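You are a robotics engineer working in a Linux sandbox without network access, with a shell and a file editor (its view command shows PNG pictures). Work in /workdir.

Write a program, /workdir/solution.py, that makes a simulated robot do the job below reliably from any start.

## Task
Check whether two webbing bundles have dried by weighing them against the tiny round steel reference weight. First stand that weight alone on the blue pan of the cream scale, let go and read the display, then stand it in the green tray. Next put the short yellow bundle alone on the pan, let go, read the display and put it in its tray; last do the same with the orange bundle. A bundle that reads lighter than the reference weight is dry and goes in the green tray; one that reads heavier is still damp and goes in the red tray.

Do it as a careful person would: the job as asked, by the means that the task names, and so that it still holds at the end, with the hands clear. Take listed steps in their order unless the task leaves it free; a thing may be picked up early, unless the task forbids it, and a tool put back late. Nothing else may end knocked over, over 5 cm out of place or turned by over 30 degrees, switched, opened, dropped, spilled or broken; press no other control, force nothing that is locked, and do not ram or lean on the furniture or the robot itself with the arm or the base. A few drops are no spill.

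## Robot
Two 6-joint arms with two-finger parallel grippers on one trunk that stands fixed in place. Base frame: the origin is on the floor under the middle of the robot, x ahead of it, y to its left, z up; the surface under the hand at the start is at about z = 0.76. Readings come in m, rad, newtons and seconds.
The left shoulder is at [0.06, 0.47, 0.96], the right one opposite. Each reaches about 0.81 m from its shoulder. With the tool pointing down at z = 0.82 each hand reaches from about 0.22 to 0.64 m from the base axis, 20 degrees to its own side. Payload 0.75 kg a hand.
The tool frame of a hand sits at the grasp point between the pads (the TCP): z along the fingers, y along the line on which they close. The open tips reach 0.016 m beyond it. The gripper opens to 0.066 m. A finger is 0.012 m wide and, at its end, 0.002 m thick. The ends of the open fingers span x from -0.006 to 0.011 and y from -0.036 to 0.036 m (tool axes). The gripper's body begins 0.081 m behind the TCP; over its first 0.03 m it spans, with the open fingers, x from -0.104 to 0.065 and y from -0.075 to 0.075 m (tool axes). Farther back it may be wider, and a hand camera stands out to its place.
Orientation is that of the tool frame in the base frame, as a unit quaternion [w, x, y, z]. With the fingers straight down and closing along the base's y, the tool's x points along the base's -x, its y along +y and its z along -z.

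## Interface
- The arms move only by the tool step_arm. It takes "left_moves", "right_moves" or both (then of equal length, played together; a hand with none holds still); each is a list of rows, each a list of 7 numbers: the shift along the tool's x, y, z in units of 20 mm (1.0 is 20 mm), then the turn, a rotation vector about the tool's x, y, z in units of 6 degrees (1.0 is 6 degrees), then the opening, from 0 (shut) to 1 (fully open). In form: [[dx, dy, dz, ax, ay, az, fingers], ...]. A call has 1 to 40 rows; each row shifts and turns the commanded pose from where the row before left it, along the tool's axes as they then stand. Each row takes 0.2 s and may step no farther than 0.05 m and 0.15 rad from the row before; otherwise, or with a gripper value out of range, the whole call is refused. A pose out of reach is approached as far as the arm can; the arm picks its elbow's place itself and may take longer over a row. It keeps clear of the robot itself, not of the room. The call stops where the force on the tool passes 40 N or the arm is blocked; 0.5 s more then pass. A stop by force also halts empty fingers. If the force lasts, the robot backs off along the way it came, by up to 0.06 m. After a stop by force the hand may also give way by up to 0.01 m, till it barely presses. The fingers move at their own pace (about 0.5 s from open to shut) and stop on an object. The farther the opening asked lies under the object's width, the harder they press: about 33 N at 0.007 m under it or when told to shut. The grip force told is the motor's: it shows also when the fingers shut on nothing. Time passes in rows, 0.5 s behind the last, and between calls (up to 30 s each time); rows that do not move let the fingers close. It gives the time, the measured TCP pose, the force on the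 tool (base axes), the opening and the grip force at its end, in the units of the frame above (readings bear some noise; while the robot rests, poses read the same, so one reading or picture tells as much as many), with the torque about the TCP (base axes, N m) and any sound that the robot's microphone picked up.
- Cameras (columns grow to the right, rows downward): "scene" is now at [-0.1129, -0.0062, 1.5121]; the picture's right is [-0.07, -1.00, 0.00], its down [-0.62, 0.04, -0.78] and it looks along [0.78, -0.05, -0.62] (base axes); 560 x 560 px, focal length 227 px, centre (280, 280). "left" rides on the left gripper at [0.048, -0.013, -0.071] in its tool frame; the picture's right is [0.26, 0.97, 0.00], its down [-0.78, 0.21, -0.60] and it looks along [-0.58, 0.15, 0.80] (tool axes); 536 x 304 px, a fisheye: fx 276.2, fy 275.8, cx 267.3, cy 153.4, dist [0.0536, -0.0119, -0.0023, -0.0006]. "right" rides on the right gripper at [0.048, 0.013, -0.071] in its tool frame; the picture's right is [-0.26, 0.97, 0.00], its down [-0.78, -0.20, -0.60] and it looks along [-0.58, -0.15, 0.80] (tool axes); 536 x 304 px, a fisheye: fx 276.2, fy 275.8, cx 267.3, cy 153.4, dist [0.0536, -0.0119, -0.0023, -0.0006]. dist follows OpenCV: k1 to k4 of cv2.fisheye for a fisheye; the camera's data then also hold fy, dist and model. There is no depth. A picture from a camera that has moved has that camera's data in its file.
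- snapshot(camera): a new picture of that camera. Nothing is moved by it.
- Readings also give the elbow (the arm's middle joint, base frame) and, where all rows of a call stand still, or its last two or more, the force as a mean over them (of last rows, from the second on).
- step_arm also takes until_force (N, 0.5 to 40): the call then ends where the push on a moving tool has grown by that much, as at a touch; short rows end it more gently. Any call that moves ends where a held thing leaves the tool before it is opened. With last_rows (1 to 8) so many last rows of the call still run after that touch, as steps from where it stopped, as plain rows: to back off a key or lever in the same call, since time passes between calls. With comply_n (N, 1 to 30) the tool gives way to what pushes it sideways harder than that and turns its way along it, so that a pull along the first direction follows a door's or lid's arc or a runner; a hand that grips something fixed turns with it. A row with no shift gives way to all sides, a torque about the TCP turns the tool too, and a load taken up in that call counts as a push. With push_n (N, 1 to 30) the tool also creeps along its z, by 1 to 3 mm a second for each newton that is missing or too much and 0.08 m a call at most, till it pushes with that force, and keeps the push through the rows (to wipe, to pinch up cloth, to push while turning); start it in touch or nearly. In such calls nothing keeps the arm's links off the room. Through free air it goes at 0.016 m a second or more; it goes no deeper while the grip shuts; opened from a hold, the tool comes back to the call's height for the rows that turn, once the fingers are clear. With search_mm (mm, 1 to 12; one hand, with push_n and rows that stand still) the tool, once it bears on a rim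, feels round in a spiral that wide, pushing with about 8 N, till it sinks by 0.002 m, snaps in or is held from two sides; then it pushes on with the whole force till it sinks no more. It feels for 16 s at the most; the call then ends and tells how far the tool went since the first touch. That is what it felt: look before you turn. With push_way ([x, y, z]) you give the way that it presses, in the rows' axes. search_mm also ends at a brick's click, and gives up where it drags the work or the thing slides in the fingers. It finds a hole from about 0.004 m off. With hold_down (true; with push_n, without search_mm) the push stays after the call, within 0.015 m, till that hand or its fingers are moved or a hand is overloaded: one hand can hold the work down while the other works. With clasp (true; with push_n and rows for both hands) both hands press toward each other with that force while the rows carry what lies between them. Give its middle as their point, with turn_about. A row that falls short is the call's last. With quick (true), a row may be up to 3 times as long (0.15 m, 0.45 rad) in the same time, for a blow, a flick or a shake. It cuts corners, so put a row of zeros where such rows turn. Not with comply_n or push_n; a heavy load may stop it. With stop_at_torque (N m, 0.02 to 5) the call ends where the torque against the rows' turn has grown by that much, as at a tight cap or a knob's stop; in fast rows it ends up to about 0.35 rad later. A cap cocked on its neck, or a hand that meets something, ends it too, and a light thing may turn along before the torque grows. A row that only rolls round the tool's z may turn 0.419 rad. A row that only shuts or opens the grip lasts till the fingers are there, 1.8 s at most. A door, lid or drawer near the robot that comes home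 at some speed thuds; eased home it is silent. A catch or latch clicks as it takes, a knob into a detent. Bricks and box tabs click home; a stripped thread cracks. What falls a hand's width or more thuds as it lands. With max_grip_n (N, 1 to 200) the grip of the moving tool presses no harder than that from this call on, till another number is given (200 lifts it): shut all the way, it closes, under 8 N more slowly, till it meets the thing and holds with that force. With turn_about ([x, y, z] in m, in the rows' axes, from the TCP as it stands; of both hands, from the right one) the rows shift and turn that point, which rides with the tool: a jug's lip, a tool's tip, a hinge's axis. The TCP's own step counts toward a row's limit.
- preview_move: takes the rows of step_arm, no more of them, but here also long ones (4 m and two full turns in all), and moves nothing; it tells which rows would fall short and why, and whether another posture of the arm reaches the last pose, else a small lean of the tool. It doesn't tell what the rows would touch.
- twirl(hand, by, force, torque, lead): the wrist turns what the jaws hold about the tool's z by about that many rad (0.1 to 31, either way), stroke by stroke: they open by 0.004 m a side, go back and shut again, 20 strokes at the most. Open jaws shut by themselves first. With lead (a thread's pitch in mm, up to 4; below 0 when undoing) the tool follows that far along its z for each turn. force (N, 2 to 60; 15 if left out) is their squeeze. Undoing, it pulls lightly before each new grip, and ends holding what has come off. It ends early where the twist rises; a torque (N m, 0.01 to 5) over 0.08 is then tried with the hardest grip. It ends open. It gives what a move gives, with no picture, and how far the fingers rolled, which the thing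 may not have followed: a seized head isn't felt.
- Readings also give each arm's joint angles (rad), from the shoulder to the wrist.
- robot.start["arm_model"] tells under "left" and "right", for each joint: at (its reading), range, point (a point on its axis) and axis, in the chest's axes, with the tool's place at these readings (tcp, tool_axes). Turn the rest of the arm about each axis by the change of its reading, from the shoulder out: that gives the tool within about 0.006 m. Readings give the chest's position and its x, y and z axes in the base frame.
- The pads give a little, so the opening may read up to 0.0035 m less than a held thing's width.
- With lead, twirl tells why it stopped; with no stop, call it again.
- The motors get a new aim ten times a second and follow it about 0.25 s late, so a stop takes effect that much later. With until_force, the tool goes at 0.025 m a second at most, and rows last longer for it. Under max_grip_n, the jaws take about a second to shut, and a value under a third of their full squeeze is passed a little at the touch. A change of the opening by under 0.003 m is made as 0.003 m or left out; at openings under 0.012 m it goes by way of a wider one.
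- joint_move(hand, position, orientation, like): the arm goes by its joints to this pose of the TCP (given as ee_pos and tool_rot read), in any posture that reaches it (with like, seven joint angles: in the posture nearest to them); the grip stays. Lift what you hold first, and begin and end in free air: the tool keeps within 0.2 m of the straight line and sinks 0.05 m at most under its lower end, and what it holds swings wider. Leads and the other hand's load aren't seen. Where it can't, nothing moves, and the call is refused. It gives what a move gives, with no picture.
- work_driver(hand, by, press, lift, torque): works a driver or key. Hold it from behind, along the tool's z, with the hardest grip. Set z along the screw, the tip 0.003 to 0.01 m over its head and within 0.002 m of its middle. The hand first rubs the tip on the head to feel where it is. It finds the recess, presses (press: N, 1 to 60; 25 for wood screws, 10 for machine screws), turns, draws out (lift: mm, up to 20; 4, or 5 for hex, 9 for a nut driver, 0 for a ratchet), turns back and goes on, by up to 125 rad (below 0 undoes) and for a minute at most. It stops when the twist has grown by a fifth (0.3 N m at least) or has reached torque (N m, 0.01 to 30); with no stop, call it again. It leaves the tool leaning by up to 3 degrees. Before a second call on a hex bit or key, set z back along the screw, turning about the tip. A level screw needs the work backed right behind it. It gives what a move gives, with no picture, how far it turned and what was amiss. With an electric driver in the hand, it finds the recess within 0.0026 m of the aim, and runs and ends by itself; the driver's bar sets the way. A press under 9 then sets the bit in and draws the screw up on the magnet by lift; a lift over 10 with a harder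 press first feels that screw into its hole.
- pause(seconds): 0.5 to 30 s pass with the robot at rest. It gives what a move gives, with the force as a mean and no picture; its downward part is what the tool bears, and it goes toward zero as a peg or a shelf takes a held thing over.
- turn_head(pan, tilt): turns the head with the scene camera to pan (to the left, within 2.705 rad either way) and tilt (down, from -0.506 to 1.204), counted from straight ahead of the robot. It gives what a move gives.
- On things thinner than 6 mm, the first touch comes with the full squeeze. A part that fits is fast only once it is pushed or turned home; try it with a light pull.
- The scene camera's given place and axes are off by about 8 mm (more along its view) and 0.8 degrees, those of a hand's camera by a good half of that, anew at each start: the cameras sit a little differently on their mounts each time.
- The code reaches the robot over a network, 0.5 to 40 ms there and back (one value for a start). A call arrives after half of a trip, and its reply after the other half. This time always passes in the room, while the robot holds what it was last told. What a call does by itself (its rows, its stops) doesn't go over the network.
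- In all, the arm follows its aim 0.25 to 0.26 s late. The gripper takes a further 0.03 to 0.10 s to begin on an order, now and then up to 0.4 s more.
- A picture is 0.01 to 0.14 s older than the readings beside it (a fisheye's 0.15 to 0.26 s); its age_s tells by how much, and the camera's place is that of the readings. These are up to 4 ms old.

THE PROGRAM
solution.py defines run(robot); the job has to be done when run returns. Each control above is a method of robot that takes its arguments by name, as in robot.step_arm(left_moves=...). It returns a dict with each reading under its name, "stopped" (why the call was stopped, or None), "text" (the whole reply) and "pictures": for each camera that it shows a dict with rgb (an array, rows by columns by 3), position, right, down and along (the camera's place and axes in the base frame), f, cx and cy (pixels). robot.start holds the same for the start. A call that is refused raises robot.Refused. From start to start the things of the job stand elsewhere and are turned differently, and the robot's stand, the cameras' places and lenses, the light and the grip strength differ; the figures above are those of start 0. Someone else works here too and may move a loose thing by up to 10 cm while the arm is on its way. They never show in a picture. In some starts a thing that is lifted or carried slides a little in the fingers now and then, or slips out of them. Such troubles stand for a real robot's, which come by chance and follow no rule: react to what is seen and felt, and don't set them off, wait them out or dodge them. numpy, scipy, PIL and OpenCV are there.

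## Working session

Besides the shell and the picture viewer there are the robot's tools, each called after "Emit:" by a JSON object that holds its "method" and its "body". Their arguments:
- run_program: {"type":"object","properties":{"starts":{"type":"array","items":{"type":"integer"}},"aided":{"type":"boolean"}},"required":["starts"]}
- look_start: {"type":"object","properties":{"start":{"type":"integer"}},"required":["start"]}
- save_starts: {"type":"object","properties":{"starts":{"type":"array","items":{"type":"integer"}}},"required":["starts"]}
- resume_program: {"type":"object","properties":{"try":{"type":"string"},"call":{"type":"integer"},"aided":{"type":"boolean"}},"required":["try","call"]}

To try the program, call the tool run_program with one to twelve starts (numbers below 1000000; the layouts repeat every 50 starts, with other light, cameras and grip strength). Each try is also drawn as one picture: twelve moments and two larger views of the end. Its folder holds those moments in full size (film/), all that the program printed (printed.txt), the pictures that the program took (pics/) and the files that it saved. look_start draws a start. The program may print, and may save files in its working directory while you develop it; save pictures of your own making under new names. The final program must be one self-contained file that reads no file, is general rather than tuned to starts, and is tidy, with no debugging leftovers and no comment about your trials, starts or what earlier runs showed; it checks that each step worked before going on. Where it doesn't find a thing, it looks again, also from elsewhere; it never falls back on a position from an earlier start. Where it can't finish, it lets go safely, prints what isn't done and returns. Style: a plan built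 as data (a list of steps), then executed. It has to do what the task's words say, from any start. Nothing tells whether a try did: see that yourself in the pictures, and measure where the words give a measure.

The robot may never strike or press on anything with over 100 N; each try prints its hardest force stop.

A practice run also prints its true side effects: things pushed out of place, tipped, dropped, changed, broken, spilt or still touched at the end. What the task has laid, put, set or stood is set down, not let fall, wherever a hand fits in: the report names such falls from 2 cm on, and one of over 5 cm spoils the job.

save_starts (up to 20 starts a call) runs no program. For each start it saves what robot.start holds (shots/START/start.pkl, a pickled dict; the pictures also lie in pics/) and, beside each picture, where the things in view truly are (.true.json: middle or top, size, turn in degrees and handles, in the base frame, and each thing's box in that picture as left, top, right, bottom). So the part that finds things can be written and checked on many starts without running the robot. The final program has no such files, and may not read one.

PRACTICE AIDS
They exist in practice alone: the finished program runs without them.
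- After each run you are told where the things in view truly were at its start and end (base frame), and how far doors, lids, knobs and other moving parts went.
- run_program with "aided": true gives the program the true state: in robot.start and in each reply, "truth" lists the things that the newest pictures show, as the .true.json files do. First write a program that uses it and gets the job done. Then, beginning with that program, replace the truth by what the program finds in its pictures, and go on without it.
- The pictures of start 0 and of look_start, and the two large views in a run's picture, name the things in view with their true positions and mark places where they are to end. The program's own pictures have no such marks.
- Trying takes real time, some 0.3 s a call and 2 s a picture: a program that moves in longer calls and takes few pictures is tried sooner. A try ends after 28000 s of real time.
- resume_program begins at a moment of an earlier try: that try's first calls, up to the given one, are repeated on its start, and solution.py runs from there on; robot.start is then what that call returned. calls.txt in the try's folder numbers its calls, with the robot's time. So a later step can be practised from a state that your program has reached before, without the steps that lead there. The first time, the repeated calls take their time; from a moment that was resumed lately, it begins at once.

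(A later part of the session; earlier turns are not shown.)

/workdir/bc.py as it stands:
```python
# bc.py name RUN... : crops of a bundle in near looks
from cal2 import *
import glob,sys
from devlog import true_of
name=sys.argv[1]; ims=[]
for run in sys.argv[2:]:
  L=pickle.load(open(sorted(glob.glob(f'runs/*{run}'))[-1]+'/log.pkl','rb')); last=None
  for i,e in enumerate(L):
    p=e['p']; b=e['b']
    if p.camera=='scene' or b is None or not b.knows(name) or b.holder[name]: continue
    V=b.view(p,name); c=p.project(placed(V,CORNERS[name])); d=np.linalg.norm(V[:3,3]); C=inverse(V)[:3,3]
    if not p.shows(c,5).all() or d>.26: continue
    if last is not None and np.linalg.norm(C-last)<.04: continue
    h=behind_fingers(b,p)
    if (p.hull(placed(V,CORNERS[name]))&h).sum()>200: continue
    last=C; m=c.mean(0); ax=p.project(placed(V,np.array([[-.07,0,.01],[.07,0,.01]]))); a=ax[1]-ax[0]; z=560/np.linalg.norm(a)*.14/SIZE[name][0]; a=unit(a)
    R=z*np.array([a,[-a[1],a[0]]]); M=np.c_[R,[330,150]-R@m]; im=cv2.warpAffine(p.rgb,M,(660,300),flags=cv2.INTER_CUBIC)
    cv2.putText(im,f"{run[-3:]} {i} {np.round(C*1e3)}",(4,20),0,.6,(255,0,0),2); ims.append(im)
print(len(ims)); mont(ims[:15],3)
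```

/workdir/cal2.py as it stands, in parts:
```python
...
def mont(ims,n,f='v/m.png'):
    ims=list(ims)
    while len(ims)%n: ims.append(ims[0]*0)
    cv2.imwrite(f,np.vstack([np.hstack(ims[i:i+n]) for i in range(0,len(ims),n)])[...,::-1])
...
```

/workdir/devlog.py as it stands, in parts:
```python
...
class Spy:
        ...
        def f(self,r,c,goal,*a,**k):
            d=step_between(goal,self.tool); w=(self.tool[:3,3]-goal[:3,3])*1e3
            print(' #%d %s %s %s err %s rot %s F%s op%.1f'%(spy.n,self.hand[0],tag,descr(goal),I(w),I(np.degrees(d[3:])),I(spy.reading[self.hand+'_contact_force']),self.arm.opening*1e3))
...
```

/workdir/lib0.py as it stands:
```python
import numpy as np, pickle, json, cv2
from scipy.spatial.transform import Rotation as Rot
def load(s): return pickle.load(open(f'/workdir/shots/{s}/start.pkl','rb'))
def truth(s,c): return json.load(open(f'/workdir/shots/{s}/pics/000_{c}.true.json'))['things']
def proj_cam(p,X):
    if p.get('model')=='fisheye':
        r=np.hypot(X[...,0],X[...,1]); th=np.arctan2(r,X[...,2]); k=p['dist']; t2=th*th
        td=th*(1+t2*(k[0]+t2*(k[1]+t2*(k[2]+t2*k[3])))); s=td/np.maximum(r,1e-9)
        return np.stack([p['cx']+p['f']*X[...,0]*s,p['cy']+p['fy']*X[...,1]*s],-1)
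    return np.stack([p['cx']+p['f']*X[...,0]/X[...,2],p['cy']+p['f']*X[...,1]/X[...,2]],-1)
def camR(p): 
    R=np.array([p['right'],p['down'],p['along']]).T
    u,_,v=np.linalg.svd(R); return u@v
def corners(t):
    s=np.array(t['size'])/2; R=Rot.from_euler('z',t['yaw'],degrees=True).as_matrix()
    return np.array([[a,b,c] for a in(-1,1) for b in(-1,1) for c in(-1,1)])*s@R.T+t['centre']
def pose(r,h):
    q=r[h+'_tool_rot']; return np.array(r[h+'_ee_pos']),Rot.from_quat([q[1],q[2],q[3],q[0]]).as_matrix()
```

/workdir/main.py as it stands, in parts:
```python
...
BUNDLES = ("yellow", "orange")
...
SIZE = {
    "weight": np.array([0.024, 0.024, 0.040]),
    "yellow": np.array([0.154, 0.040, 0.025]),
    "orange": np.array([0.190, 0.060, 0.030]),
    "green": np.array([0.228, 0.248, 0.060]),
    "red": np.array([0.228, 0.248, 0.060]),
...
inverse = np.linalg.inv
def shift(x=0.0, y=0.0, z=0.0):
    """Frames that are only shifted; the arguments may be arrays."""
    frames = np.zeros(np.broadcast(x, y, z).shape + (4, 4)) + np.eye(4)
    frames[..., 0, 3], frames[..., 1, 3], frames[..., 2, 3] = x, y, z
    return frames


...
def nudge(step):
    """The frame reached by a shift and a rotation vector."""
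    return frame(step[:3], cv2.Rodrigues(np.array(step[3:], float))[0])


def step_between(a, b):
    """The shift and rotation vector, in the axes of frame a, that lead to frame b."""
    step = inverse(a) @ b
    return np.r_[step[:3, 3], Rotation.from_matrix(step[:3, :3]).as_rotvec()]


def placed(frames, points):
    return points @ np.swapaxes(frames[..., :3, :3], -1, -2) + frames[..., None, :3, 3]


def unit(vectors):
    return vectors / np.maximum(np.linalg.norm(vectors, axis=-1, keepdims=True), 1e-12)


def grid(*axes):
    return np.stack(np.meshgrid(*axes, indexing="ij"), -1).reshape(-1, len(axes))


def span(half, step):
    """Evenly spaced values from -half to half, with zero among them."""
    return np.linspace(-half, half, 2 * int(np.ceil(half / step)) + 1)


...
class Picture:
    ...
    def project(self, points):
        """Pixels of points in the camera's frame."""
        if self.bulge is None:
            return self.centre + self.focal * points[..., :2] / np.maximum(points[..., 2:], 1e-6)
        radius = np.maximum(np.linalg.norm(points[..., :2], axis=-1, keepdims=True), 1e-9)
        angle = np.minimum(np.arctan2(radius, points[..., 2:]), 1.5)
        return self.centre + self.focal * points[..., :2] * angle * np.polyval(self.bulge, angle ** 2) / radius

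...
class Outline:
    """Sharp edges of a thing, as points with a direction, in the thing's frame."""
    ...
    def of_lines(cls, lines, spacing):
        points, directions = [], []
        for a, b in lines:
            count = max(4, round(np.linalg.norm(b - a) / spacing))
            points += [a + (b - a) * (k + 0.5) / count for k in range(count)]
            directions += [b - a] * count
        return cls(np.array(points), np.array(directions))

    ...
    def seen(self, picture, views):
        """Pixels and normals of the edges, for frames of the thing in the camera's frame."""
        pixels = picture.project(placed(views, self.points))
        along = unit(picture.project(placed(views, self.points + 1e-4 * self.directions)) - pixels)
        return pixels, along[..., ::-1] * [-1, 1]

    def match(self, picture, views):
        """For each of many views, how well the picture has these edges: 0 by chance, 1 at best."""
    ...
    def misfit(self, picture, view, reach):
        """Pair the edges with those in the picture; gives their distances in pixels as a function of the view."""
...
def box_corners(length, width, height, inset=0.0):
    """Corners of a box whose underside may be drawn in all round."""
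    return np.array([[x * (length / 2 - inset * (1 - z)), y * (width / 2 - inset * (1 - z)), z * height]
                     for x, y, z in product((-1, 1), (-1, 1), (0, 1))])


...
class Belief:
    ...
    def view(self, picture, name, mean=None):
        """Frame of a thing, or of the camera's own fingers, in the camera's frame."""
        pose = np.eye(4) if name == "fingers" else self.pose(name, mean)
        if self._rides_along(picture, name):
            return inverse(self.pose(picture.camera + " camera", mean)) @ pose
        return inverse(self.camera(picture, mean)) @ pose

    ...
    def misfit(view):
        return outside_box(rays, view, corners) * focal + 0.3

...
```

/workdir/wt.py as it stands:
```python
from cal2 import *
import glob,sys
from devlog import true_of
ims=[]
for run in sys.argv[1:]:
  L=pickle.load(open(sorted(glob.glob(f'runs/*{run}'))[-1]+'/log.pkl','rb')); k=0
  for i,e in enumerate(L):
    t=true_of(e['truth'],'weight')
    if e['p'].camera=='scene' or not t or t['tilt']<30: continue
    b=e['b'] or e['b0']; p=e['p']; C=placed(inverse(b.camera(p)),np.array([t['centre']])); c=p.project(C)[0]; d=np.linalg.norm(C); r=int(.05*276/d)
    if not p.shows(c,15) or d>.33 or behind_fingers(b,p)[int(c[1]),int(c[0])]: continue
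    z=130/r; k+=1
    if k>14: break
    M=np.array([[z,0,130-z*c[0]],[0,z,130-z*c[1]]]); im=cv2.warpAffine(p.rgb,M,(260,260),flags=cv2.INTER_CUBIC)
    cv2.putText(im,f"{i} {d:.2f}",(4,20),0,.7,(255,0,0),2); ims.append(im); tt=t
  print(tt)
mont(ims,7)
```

View /workdir/v/m.png

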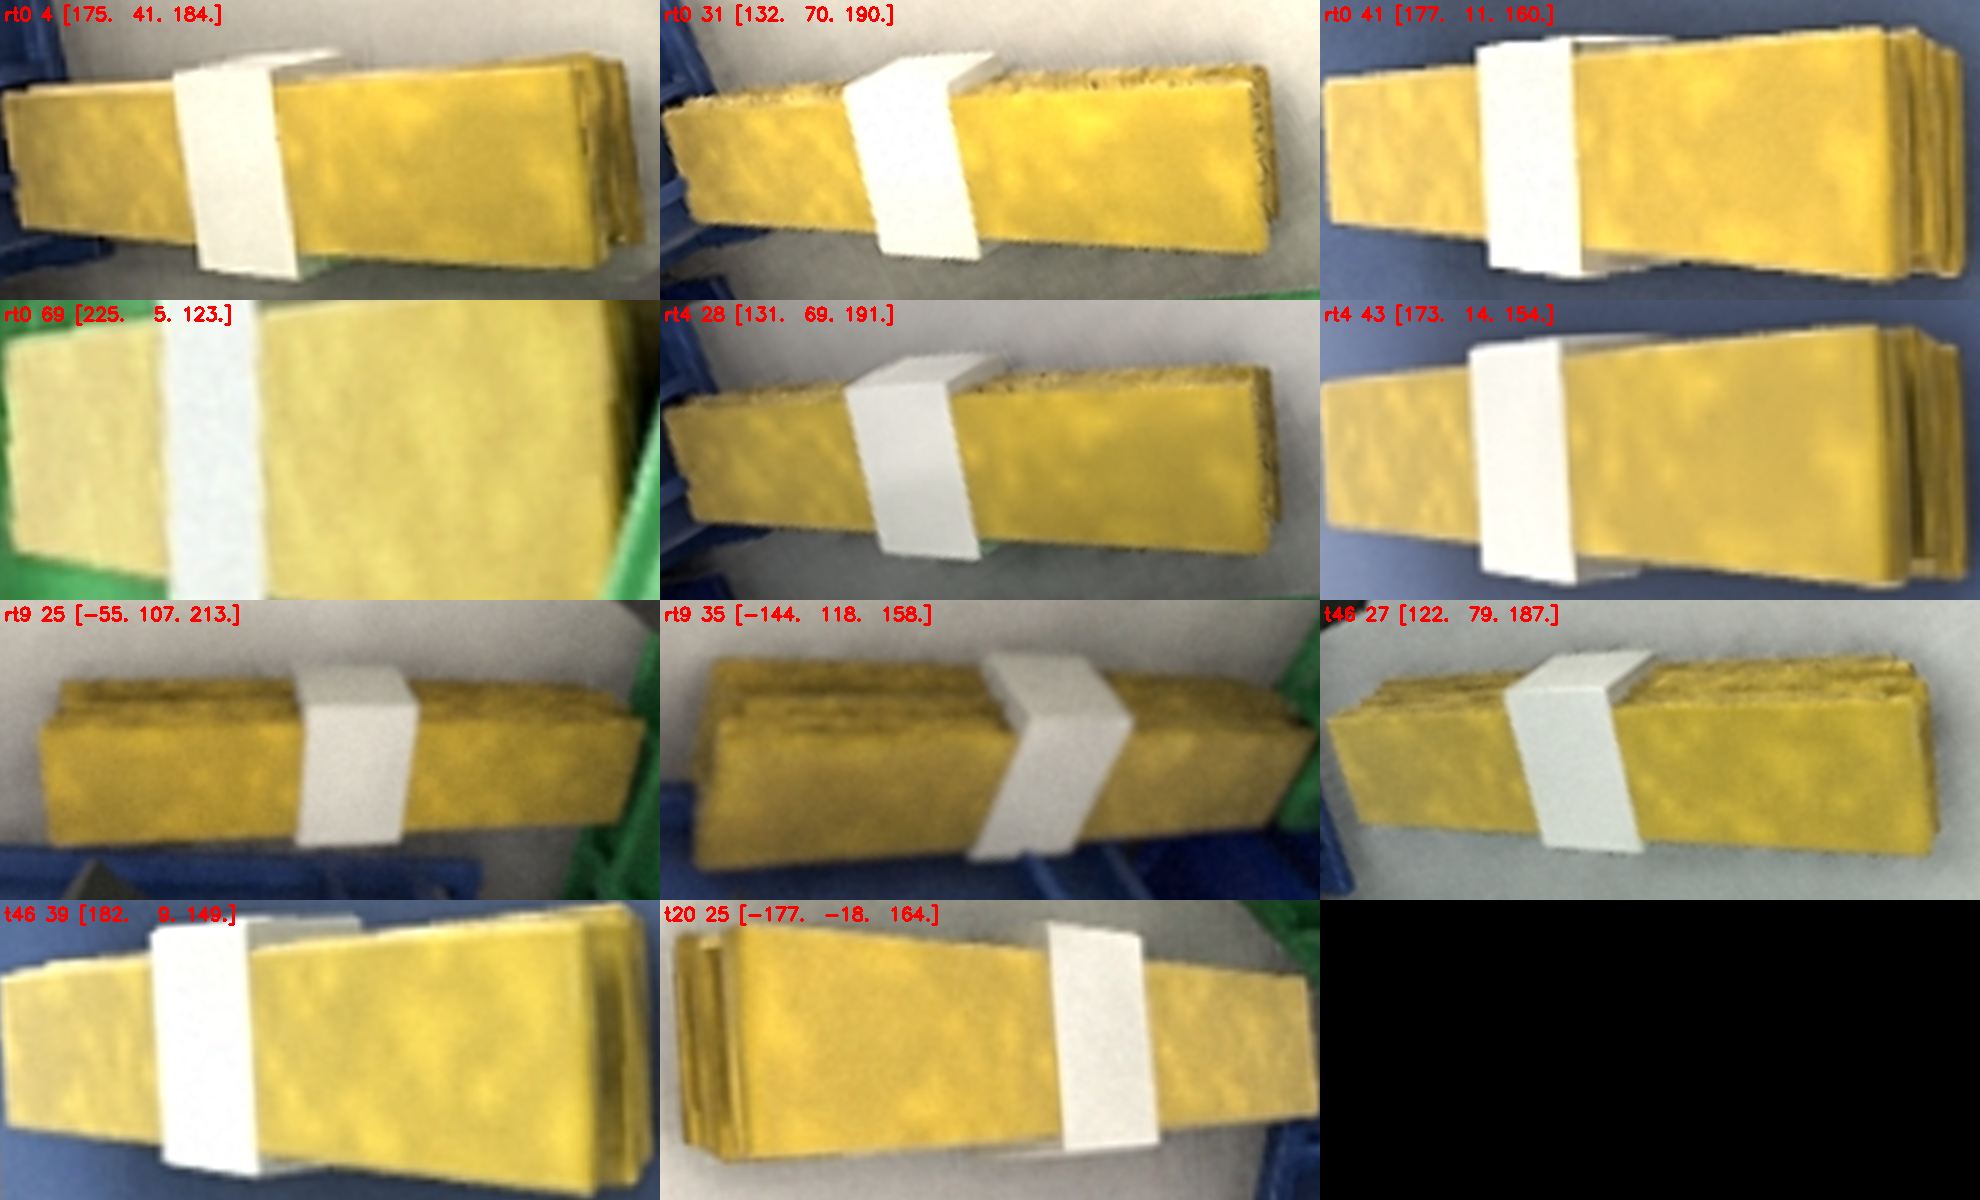

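```bash
cd /workdir && sed -i 's/or d>.26/or d>.3/' bc.py && python bc.py orange 008_start0 009_start4 009_start46 009_start20; python - <<'E'
import pickle
L=pickle.load(open('/workdir/runs/009_start4/log.pkl','rb'))
for t in L[30]['truth']: print(t)
E
```

```text
6
{'name': 'check weight', 'centre': [0.448, -0.204, 0.784], 'size': [0.024, 0.024, 0.04], 'yaw': -105.0, 'tilt': 0, 'foot_top_z': [0.764, 0.804]}
{'name': 'counting scale pan', 'top': [0.58, 0.043, 0.864], 'size': [0.26, 0.22], 'yaw': -90.0}
{'name': 'green pass tray', 'top': [0.451, -0.279, 0.764], 'size': [0.204, 0.184], 'yaw': 90.0}
{'name': 'webbing bundle', 'centre': [0.475, -0.455, 0.772], 'size': [0.154, 0.04, 0.025], 'yaw': 170.0, 'tilt': 0, 'foot_top_z': [0.76, 0.785]}
{'name': 'webbing bundle', 'centre': [0.332, 0.343, 0.775], 'size': [0.19, 0.06, 0.03], 'yaw': 84.0, 'tilt': 0, 'foot_top_z': [0.76, 0.79]}
{'name': 'red reject tray', 'top': [0.52, 0.33, 0.764], 'size': [0.204, 0.184], 'yaw': 90.0}
{'name': 'pass tray', 'centre': [0.451, -0.279, 0.79], 'size': [0.244, 0.224, 0.06], 'yaw': 90.0, 'tilt': 0, 'foot_top_z': [0.76, 0.82]}
{'name': 'webbing bundle', 'centre': [0.649, -0.585, 0.864], 'size': [0.19, 0.06, 0.04], 'yaw': 88.0, 'tilt': 0, 'foot_top_z': [0.844, 0.884]}
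{'name': 'webbing bundle', 'centre': [0.679, -0.28, 0.864], 'size': [0.199, 0.06, 0.04], 'yaw': 92.0, 'tilt': 0, 'foot_top_z': [0.844, 0.884]}
{'name': 'webbing bundle', 'centre': [0.76, -0.515, 0.824], 'size': [0.302, 0.048, 0.04], 'yaw': 179.0, 'tilt': 0, 'foot_top_z': [0.804, 0.844]}
{'name': 'webbing bundle', 'centre': [0.76, -0.585, 0.864], 'size': [0.19, 0.06, 0.04], 'yaw': 91.0, 'tilt': 0, 'foot_top_z': [0.844, 0.884]}
{'name': 'webbing bundle', 'centre': [0.76, -0.585, 0.824], 'size': [0.302, 0.048, 0.04], 'yaw': -178.0, 'tilt': 0, 'foot_top_z': [0.804, 0.844]}
{'name': 'sample crate', 'centre': [0.76, -0.585, 0.82], 'size': [0.274, 0.404, 0.12], 'yaw': 90.0, 'tilt': 0, 'foot_top_z': [0.76, 0.88]}
{'name': 'block weight', 'centre': [0.39, -0.8, 0.81], 'size': [0.12, 0.08, 0.101], 'yaw': 90.0, 'tilt': 0, 'foot_top_z': [0.76, 0.861], 'handles': [[0.39, -0.8, 0.854]]}
{'name': 'webbing bundle', 'centre': [0.79, -0.353, 0.824], 'size': [0.302, 0.051, 0.04], 'yaw': 178.0, 'tilt': 0, 'foot_top_z': [0.804, 0.844]}
{'name': 'webbing bundle', 'centre': [0.76, -0.655, 0.824], 'size': [0.302, 0.048, 0.04], 'yaw': -179.0, 'tilt': 0, 'foot_top_z': [0.804, 0.844]}
```

View /workdir/v/m.png

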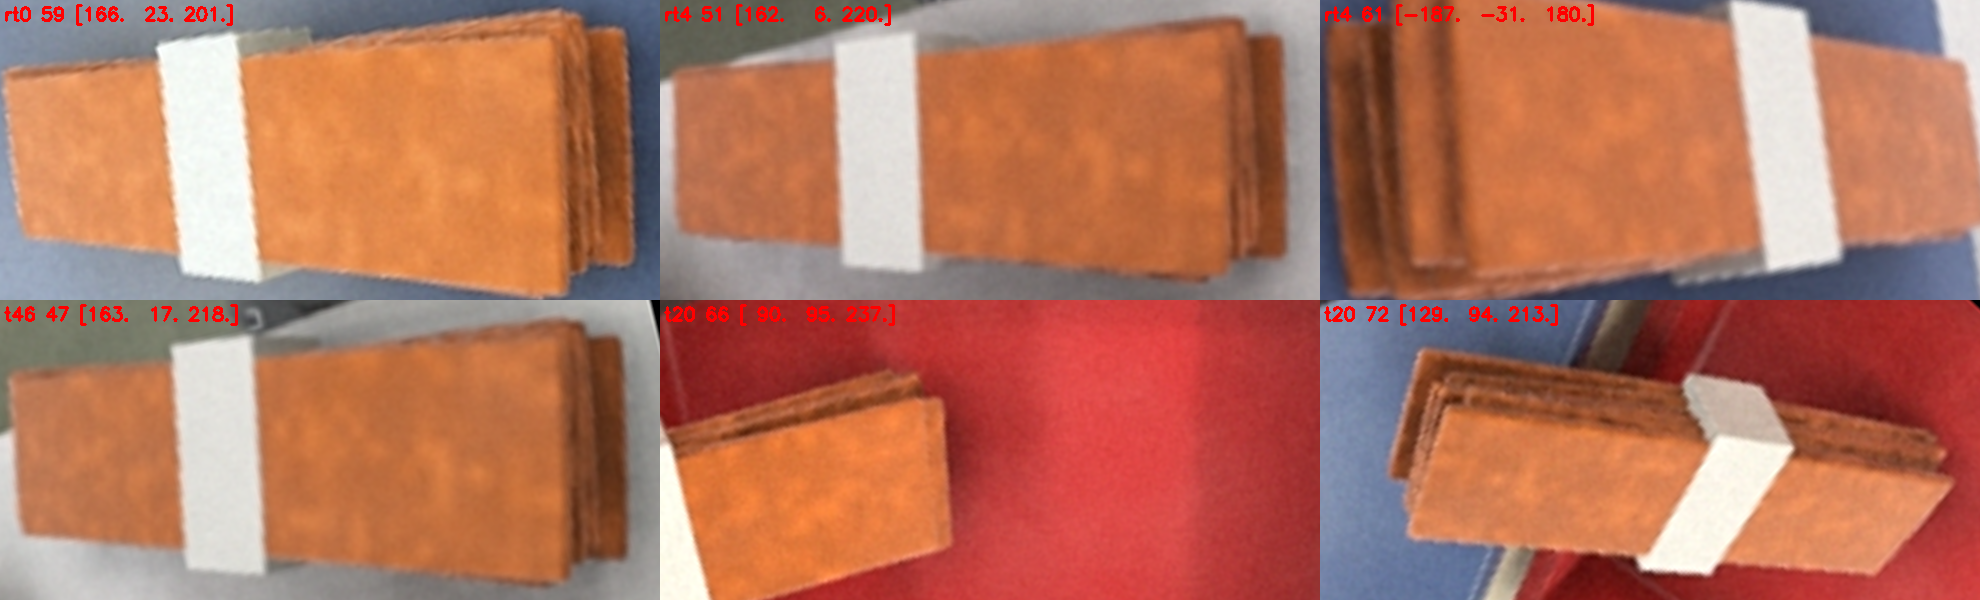

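```bash
cd /workdir && cat > t_band.py <<'E'
from cal2 import *
import glob,sys
from devlog import true_of
from scipy.optimize import least_squares
def band(name,eye,l=.025,w=None,h=None):
    w=w or SIZE[name][1]; h=h or SIZE[name][2]
    c=box_corners(l,w,h); top=c[[1,3,7,5]]; lines=list(zip(top,np.roll(top,1,0)))
    if abs(eye[1])>w/2+.1*eye[2]:
        a,b=(c[2],c[6]) if eye[1]>0 else (c[0],c[4]); up=[0,0,h]
        lines+=[(a,b),(a,a+up),(b,b+up)]
    return Outline.of_lines(lines,.002)
ims=[]
for run in sys.argv[1:]:
  L=pickle.load(open(sorted(glob.glob(f'runs/*{run}'))[-1]+'/log.pkl','rb'))
  for i,e in enumerate(L):
    n=e['name']; p=e['p']
    if n not in BUNDLES or not e['ok']: continue
    b=e['b']; V=b.view(p,n); eye=inverse(V)[:3,3]; d=np.linalg.norm(eye); O=band(n,eye); px=d/276
    toward=unit(eye); offs=grid(span(.008,1.5*px),span(.005,1.5*px),[0.]); offs=(offs[:,None]+span(.016,.004)[:,None]*toward).reshape(-1,3)
    sc=O.match(p,V@shift(*offs.T)); V1=V@shift(*offs[np.argmax(sc)])
    x=np.zeros(7); 
    for reach in (4,2.5,2):
        W=V1@nudge(x[:6]*[1,1,1,0,0,1]); pix,nor=O.seen(p,W); f=O.misfit(p,W,reach); cells={k:c.cell_contents for k,c in zip(f.__code__.co_freevars,f.__closure__)}
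        def res(x):
            P=cells['points']*[1+x[6],1,1]
            return np.r_[((p.project(placed(V1@nudge(x[:6]*[1,1,1,0,0,1]),P))-cells['found'])*cells['normals']).sum(1),x/[.05,.05,.05,1,1,1,1]]
        x=least_squares(res,x,loss='cauchy',f_scale=.6,x_scale=[.001]*3+[.01]*4).x
    W=V1@nudge(x[:6]*[1,1,1,0,0,1]); r=res(x)[:-7]
    print(run[-7:],i,n,'held' if e['held'] else '',np.round(eye*1e3),'match %.2f'%sc.max(),'off',np.round(step_between(V,W)[:3]*1e3,1),'yaw %.1f len %.1f share %.2f'%(np.degrees(x[5]),25*(1+x[6]),np.sum(abs(r)<1.2)/len(O.points)))
    c=p.project(placed(W,O.points*[1+x[6],1,1])); m=c.mean(0); z=min(200/np.ptp(c,axis=0).max(),8); im=cv2.warpAffine(p.rgb,np.c_[z*np.eye(2),130-z*m],(260,260),flags=cv2.INTER_CUBIC)
    for u,v in (c-m)*z+130: cv2.circle(im,(int(u),int(v)),1,(255,0,255),-1)
    cv2.putText(im,f"{i} {sc.max():.2f}",(4,20),0,.6,(255,0,0),2); ims.append(im)
mont(ims[:40],8)
E
python t_band.py 009_start9 009_start4 | grep -v 'start9 \(3[89]\|[45][0-9]\)'
```

```text
_start9 25 yellow  [-55. 107. 213.] match 0.67 off [-0.7 -2.3 -1.2] yaw 1.8 len 27.1 share 0.97
_start9 26 yellow  [-55. 107. 212.] match 0.67 off [-0.4 -3.1 -2.6] yaw 2.0 len 27.2 share 0.98
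_start9 27 yellow  [-17.  43. 181.] match 0.73 off [ 0.3 -2.7 -3.4] yaw 0.8 len 26.6 share 1.00
_start9 28 yellow  [  5.  38. 147.] match 0.74 off [ 1.6 -3.3 -8.8] yaw -0.2 len 26.5 share 0.97
_start9 29 yellow  [  6.  37. 134.] match 0.72 off [  2.8  -4.4 -10.6] yaw -0.2 len 26.3 share 0.92
_start9 30 yellow  [-72. 143. 220.] match 0.66 off [-0.9 -4.1 -3.2] yaw 2.3 len 27.3 share 0.97
_start9 31 yellow  [-71. 143. 220.] match 0.67 off [-0.5 -5.  -4.5] yaw 2.2 len 27.5 share 0.98
_start9 32 yellow  [-115.   40.  153.] match 0.61 off [-1.1 -0.9 -2.3] yaw 0.0 len 26.5 share 0.80
_start9 33 yellow  [-98.  37. 128.] match 0.59 off [ 3.  -2.5 -5.9] yaw 0.1 len 27.0 share 0.75
_start9 34 yellow  [-100.   38.  112.] match 0.74 off [ 2.2 -3.8 -6.5] yaw -0.1 len 27.0 share 0.87
_start9 35 yellow  [-144.  118.  158.] match 0.62 off [ 4.1 -8.  -8.3] yaw 2.0 len 27.9 share 0.98
_start9 36 yellow  [-143.  118.  158.] match 0.62 off [ 4.  -7.8 -7.8] yaw 2.0 len 27.8 share 0.98
_start4 28 yellow  [131.  69. 191.] match 0.81 off [ 0.8 -0.4  1.1] yaw -0.0 len 26.5 share 0.96
_start4 29 yellow  [131.  69. 191.] match 0.82 off [ 0.5 -0.5  0.8] yaw -0.3 len 26.6 share 0.96
_start4 30 yellow  [113.   1. 163.] match 0.92 off [ 2.5 -0.8  1. ] yaw -0.6 len 26.4 share 1.00
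_start4 31 yellow  [ 86.   5. 130.] match 0.88 off [ 1.6 -0.7  0.5] yaw -0.8 len 26.5 share 1.00
_start4 32 yellow  [ 86.   6. 115.] match 0.85 off [ 1.7 -0.7  0.7] yaw -1.0 len 26.4 share 1.00
_start4 33 yellow  [130.  59. 192.] match 0.84 off [ 0.7 -0.5  1. ] yaw -0.6 len 26.7 share 0.97
_start4 34 yellow  [130.  59. 191.] match 0.82 off [-0.2 -0.8 -0.2] yaw -0.8 len 26.7 share 0.97
_start4 35 yellow  [122.   3. 160.] match 0.91 off [ 2.8 -0.8  0.7] yaw -0.7 len 26.5 share 1.00
_start4 36 yellow  [ 98.   6. 127.] match 0.92 off [ 1.9 -0.8  0.4] yaw -0.7 len 26.5 share 1.00
_start4 37 yellow  [ 97.   5. 113.] match 0.91 off [ 2.  -0.8  0.5] yaw -0.7 len 26.5 share 1.00
_start4 38 yellow held [95.  4. 91.] match 0.89 off [-4.5 -0.8 -0.8] yaw -1.0 len 26.8 share 1.00
_start4 39 yellow held [94.  2. 92.] match 0.62 off [-4.5 -1.1 -1.4] yaw -1.0 len 25.2 share 0.61
_start4 40 yellow  [ 93.   6. 122.] match 0.89 off [ 1.8 -0.8  1.6] yaw -1.4 len 26.3 share 1.00
_start4 43 yellow  [173.  14. 154.] match 0.92 off [6.9 0.  6.8] yaw -0.9 len 25.7 share 1.00
_start4 44 yellow  [173.  13. 152.] match 0.93 off [ 6.1 -0.3  5.4] yaw -1.1 len 25.8 share 1.00
_start4 45 yellow  [119.  -4. 144.] match 0.88 off [-0.1 -1.   1.6] yaw -2.4 len 26.1 share 1.00
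_start4 46 yellow  [ 98.  -3. 118.] match 0.85 off [-0.6 -0.8  1.3] yaw -2.7 len 26.1 share 1.00
_start4 47 yellow  [ 97.  -4. 100.] match 0.85 off [-1.  -0.8  1. ] yaw -3.1 len 26.1 share 0.98
_start4 48 yellow held [95. -5. 78.] match 0.84 off [-7.8 -1.  -1.3] yaw -1.3 len 26.3 share 1.00
_start4 49 yellow held [98. -5. 78.] match 0.86 off [-5.7 -1.1 -0.3] yaw -0.3 len 27.1 share 1.00
_start4 50 yellow  [103.  -5. 108.] match 0.89 off [ 4.1 -0.9  1.7] yaw -0.1 len 26.7 share 1.00
_start4 51 orange  [162.   6. 220.] match 0.88 off [-4.4 -0.5  0.8] yaw 1.0 len 27.2 share 1.00
_start4 52 orange  [161.   6. 220.] match 0.88 off [-4.5 -0.5  1. ] yaw 1.0 len 27.2 share 1.00
_start4 53 orange  [-106.  -15.  160.] match 0.87 off [-11.5   0.8  11.6] yaw 0.6 len 25.7 share 0.95
_start4 54 orange  [-84. -10. 124.] match 0.82 off [-7.8  0.2  5.8] yaw 0.7 len 26.4 share 0.94
_start4 55 orange  [-83. -10. 110.] match 0.79 off [-13.   -2.7   9.1] yaw 0.4 len 25.5 share 0.89
_start4 56 orange held [-83. -10.  82.] match 0.64 off [-16.6   3.1  11.1] yaw 0.2 len 25.0 share 0.74
_start4 57 orange held [-81. -12.  82.] match 0.68 off [-11.   -4.6   8.1] yaw -0.8 len 26.0 share 0.83
_start4 58 orange  [-82. -14. 115.] match 0.81 off [-8.  -0.5  4.8] yaw 0.7 len 26.6 share 0.93
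_start4 61 orange  [-187.  -31.  180.] match 0.92 off [-0.4  0.1  3.4] yaw 0.2 len 26.6 share 1.00
_start4 62 orange  [-187.  -31.  179.] match 0.91 off [0.  0.3 2.6] yaw 0.2 len 26.8 share 1.00
_start4 63 orange  [-113.  -14.  166.] match 0.90 off [-2.5 -0.3  4.8] yaw 0.9 len 26.6 share 1.00
_start4 64 orange  [-84. -12. 127.] match 0.86 off [-3.3 -0.3  4.7] yaw 1.1 len 26.5 share 1.00
_start4 65 orange  [-83. -11. 113.] match 0.80 off [-3.4 -0.3  4.1] yaw 1.2 len 26.4 share 1.00
_start4 66 orange held [-85. -12.  80.] match 0.65 off [-7.2  1.7  8.3] yaw 0.5 len 26.5 share 0.81
_start4 67 orange held [-85. -12.  80.] match 0.70 off [-6.   1.4  7.7] yaw 0.1 len 26.7 share 0.81
_start4 68 orange  [-84. -10. 125.] match 0.82 off [-5.8 -0.1  4.5] yaw 0.7 len 26.6 share 0.98
_start4 69 orange  [  -6. -170.  216.] match 0.84 off [-0. -2.  3.] yaw 0.0 len 27.2 share 1.00
_start4 70 orange  [  -5. -171.  216.] match 0.83 off [ 0.2 -2.5  3.5] yaw 0.0 len 27.2 share 1.00
_start4 71 yellow  [  10. -146.  198.] match 0.80 off [1.6 0.1 0.6] yaw 0.7 len 27.1 share 1.00
_start4 72 yellow  [  10. -145.  198.] match 0.83 off [ 1.4  1.  -0.1] yaw 0.8 len 27.1 share 1.00
```

View /workdir/v/m.png

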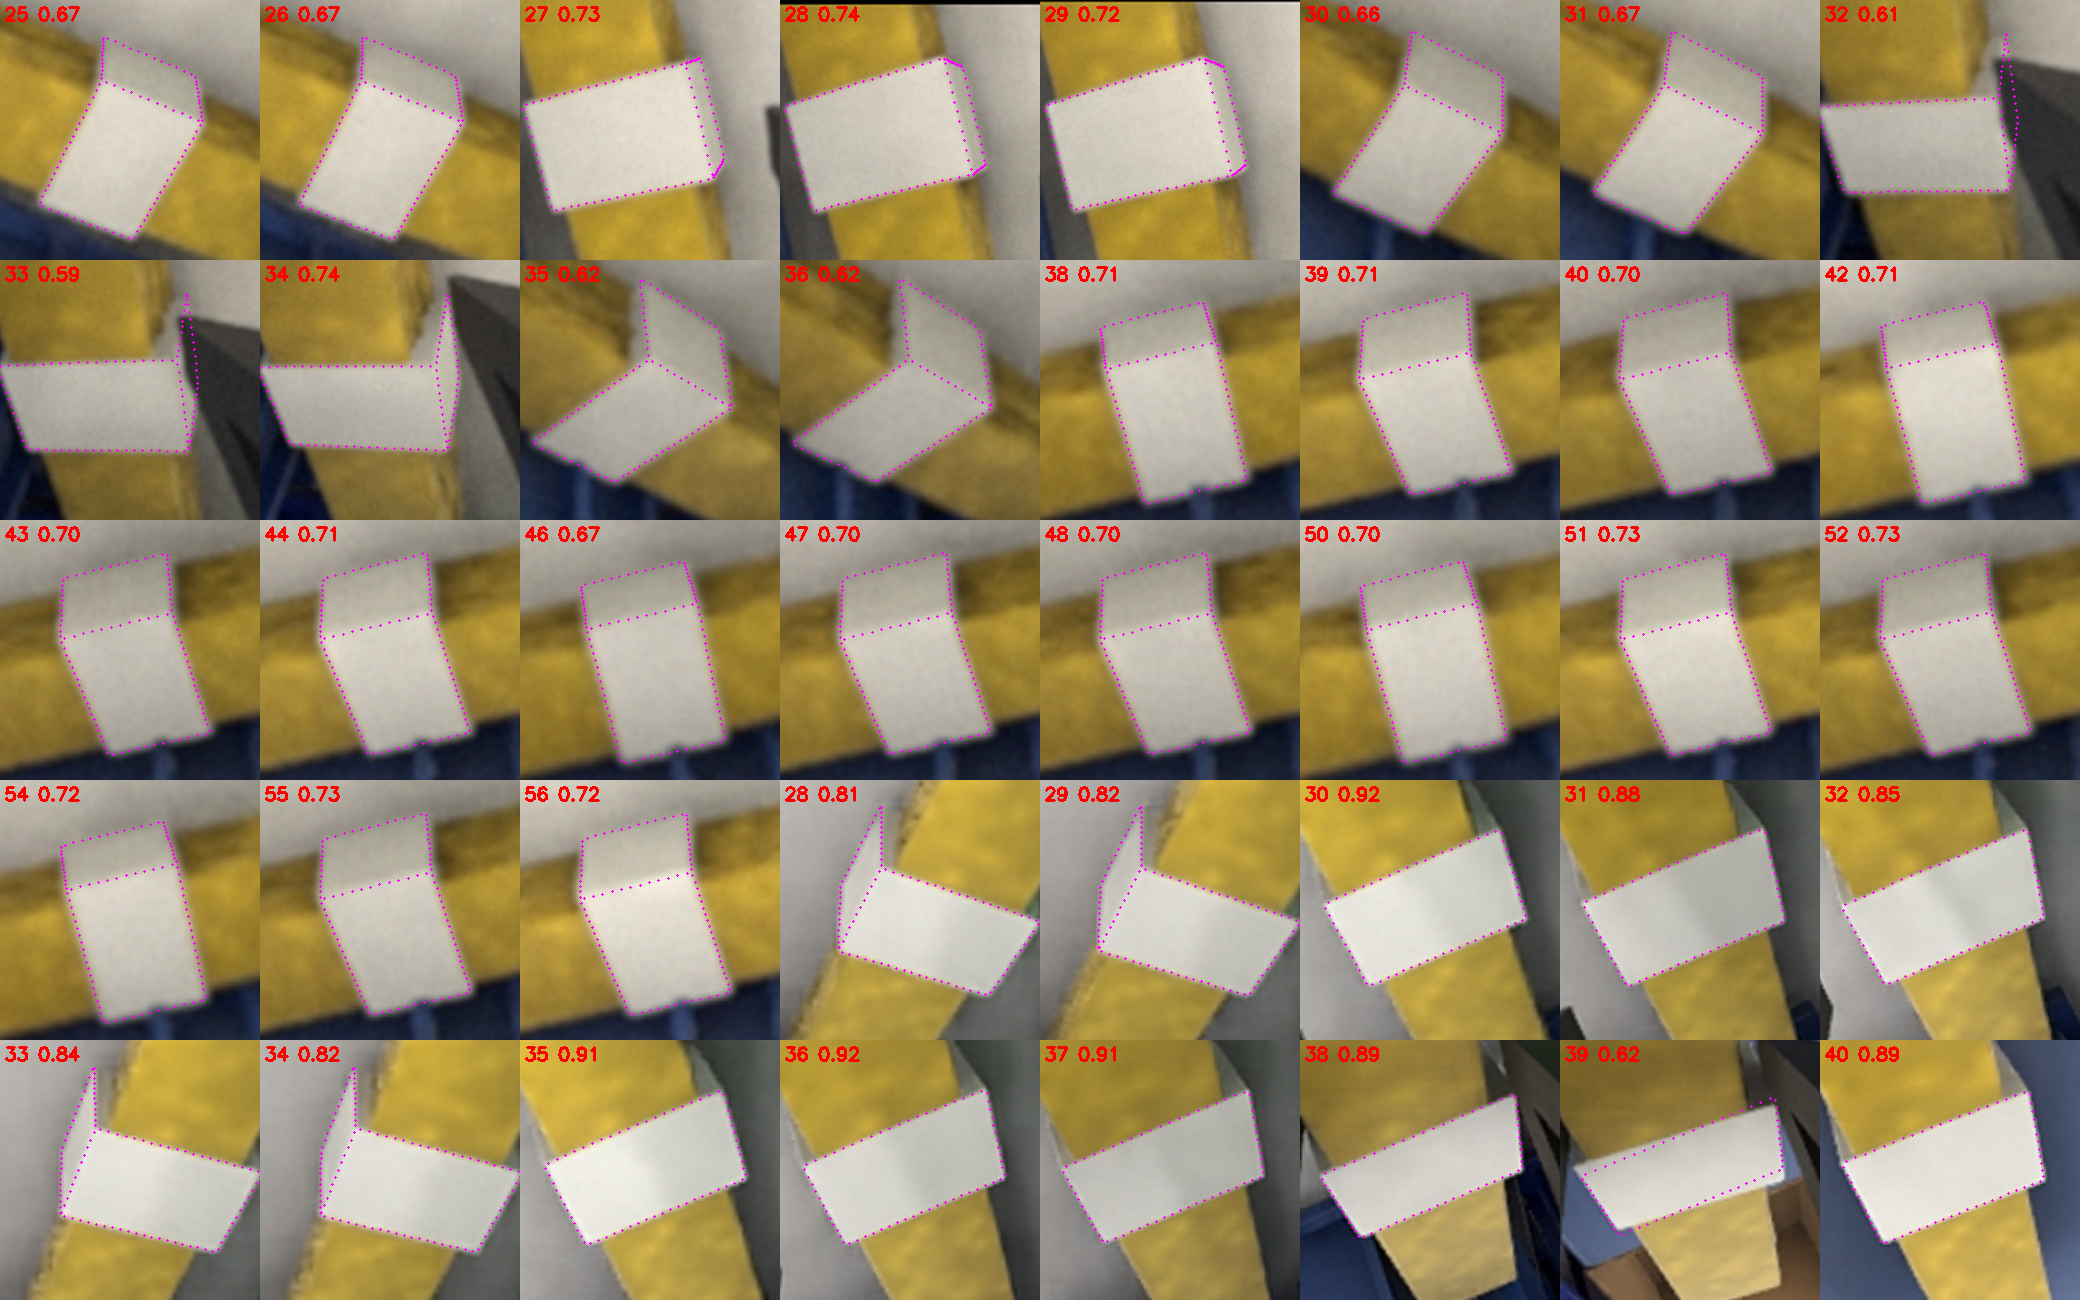

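```bash
cd /workdir && python wt.py 009_start14 009_start27; python - <<'E'
import pickle,numpy as np
s=pickle.load(open('/workdir/shots/0/start.pkl','rb'))
for j in s['arm_model']['right']['joints'] if 'joints' in s['arm_model']['right'] else [s['arm_model']['right']]: print(j)
E
grep -n '!!' runs/009_start*/printed.txt | head -20
```

```text
{'name': 'check weight', 'centre': [0.3, -0.387, 0.772], 'size': [0.024, 0.024, 0.04], 'yaw': -90.0, 'tilt': 90, 'foot_top_z': [0.755, 0.789]}
{'name': 'check weight', 'centre': [0.525, -0.094, 0.876], 'size': [0.024, 0.024, 0.04], 'yaw': 152.0, 'tilt': 90, 'foot_top_z': [0.859, 0.893]}
{'at': [0.86568, 0.08343, 0.0, 1.25611, 0.0014, 1.81357, 0.86324], 'range': [[-3.05433, 3.05433], [-1.81514, 1.22173], [0.0, 0.0], [0.03491, 3.10669], [-3.05433, 3.05433], [-1.8326, 2.19911], [-3.05433, 3.05433]], 'point': [[0.06, -0.47, -0.0481], [0.06, -0.47, 0.0], [0.06, -0.47, 0.0], [0.1147, -0.4058, 0.294], [0.2409, -0.2575, 0.3398], [0.304, -0.1834, 0.3628], [0.3031, -0.1842, 0.258]], 'axis': [[0.0, 0.0, 1.0], [-0.7615, 0.6482, 0.0], [0.0, 0.0, 0.0], [-0.7615, 0.6482, 0.0], [0.6309, 0.7412, 0.2292], [-0.7617, 0.6479, 0.0014], [-0.0085, -0.0079, -0.9999]], 'slides': [False, False, False, False, False, False, False], 'tcp': [0.3023, -0.185, 0.163], 'tool_axes': [[-1.0, -0.0018, 0.0078], [-0.0019, 1.0, -0.0078], [-0.0077, -0.0079, -0.9999]]}
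runs/009_start14/printed.txt:26:   !! 37 stopped in row 5 (right hand): the held thing left the tool; the commanded pose is now the measured one ['stopped in row 5 (right hand): the held thing left the tool; the commanded pose is now the measured one']
runs/009_start27/printed.txt:60:   !! 82 stopped in row 12 (right hand): the held thing left the tool; the commanded pose is now the measured one ['stopped in row 12 (right hand): the held thing left the tool; the commanded pose is now the measured one']
runs/009_start4/printed.txt:78:   !! 107 stopped in row 9 (right hand): the held thing left the tool; the commanded pose is now the measured one ['stopped in row 9 (right hand): the held thing left the tool; the commanded pose is now the measured one']
```

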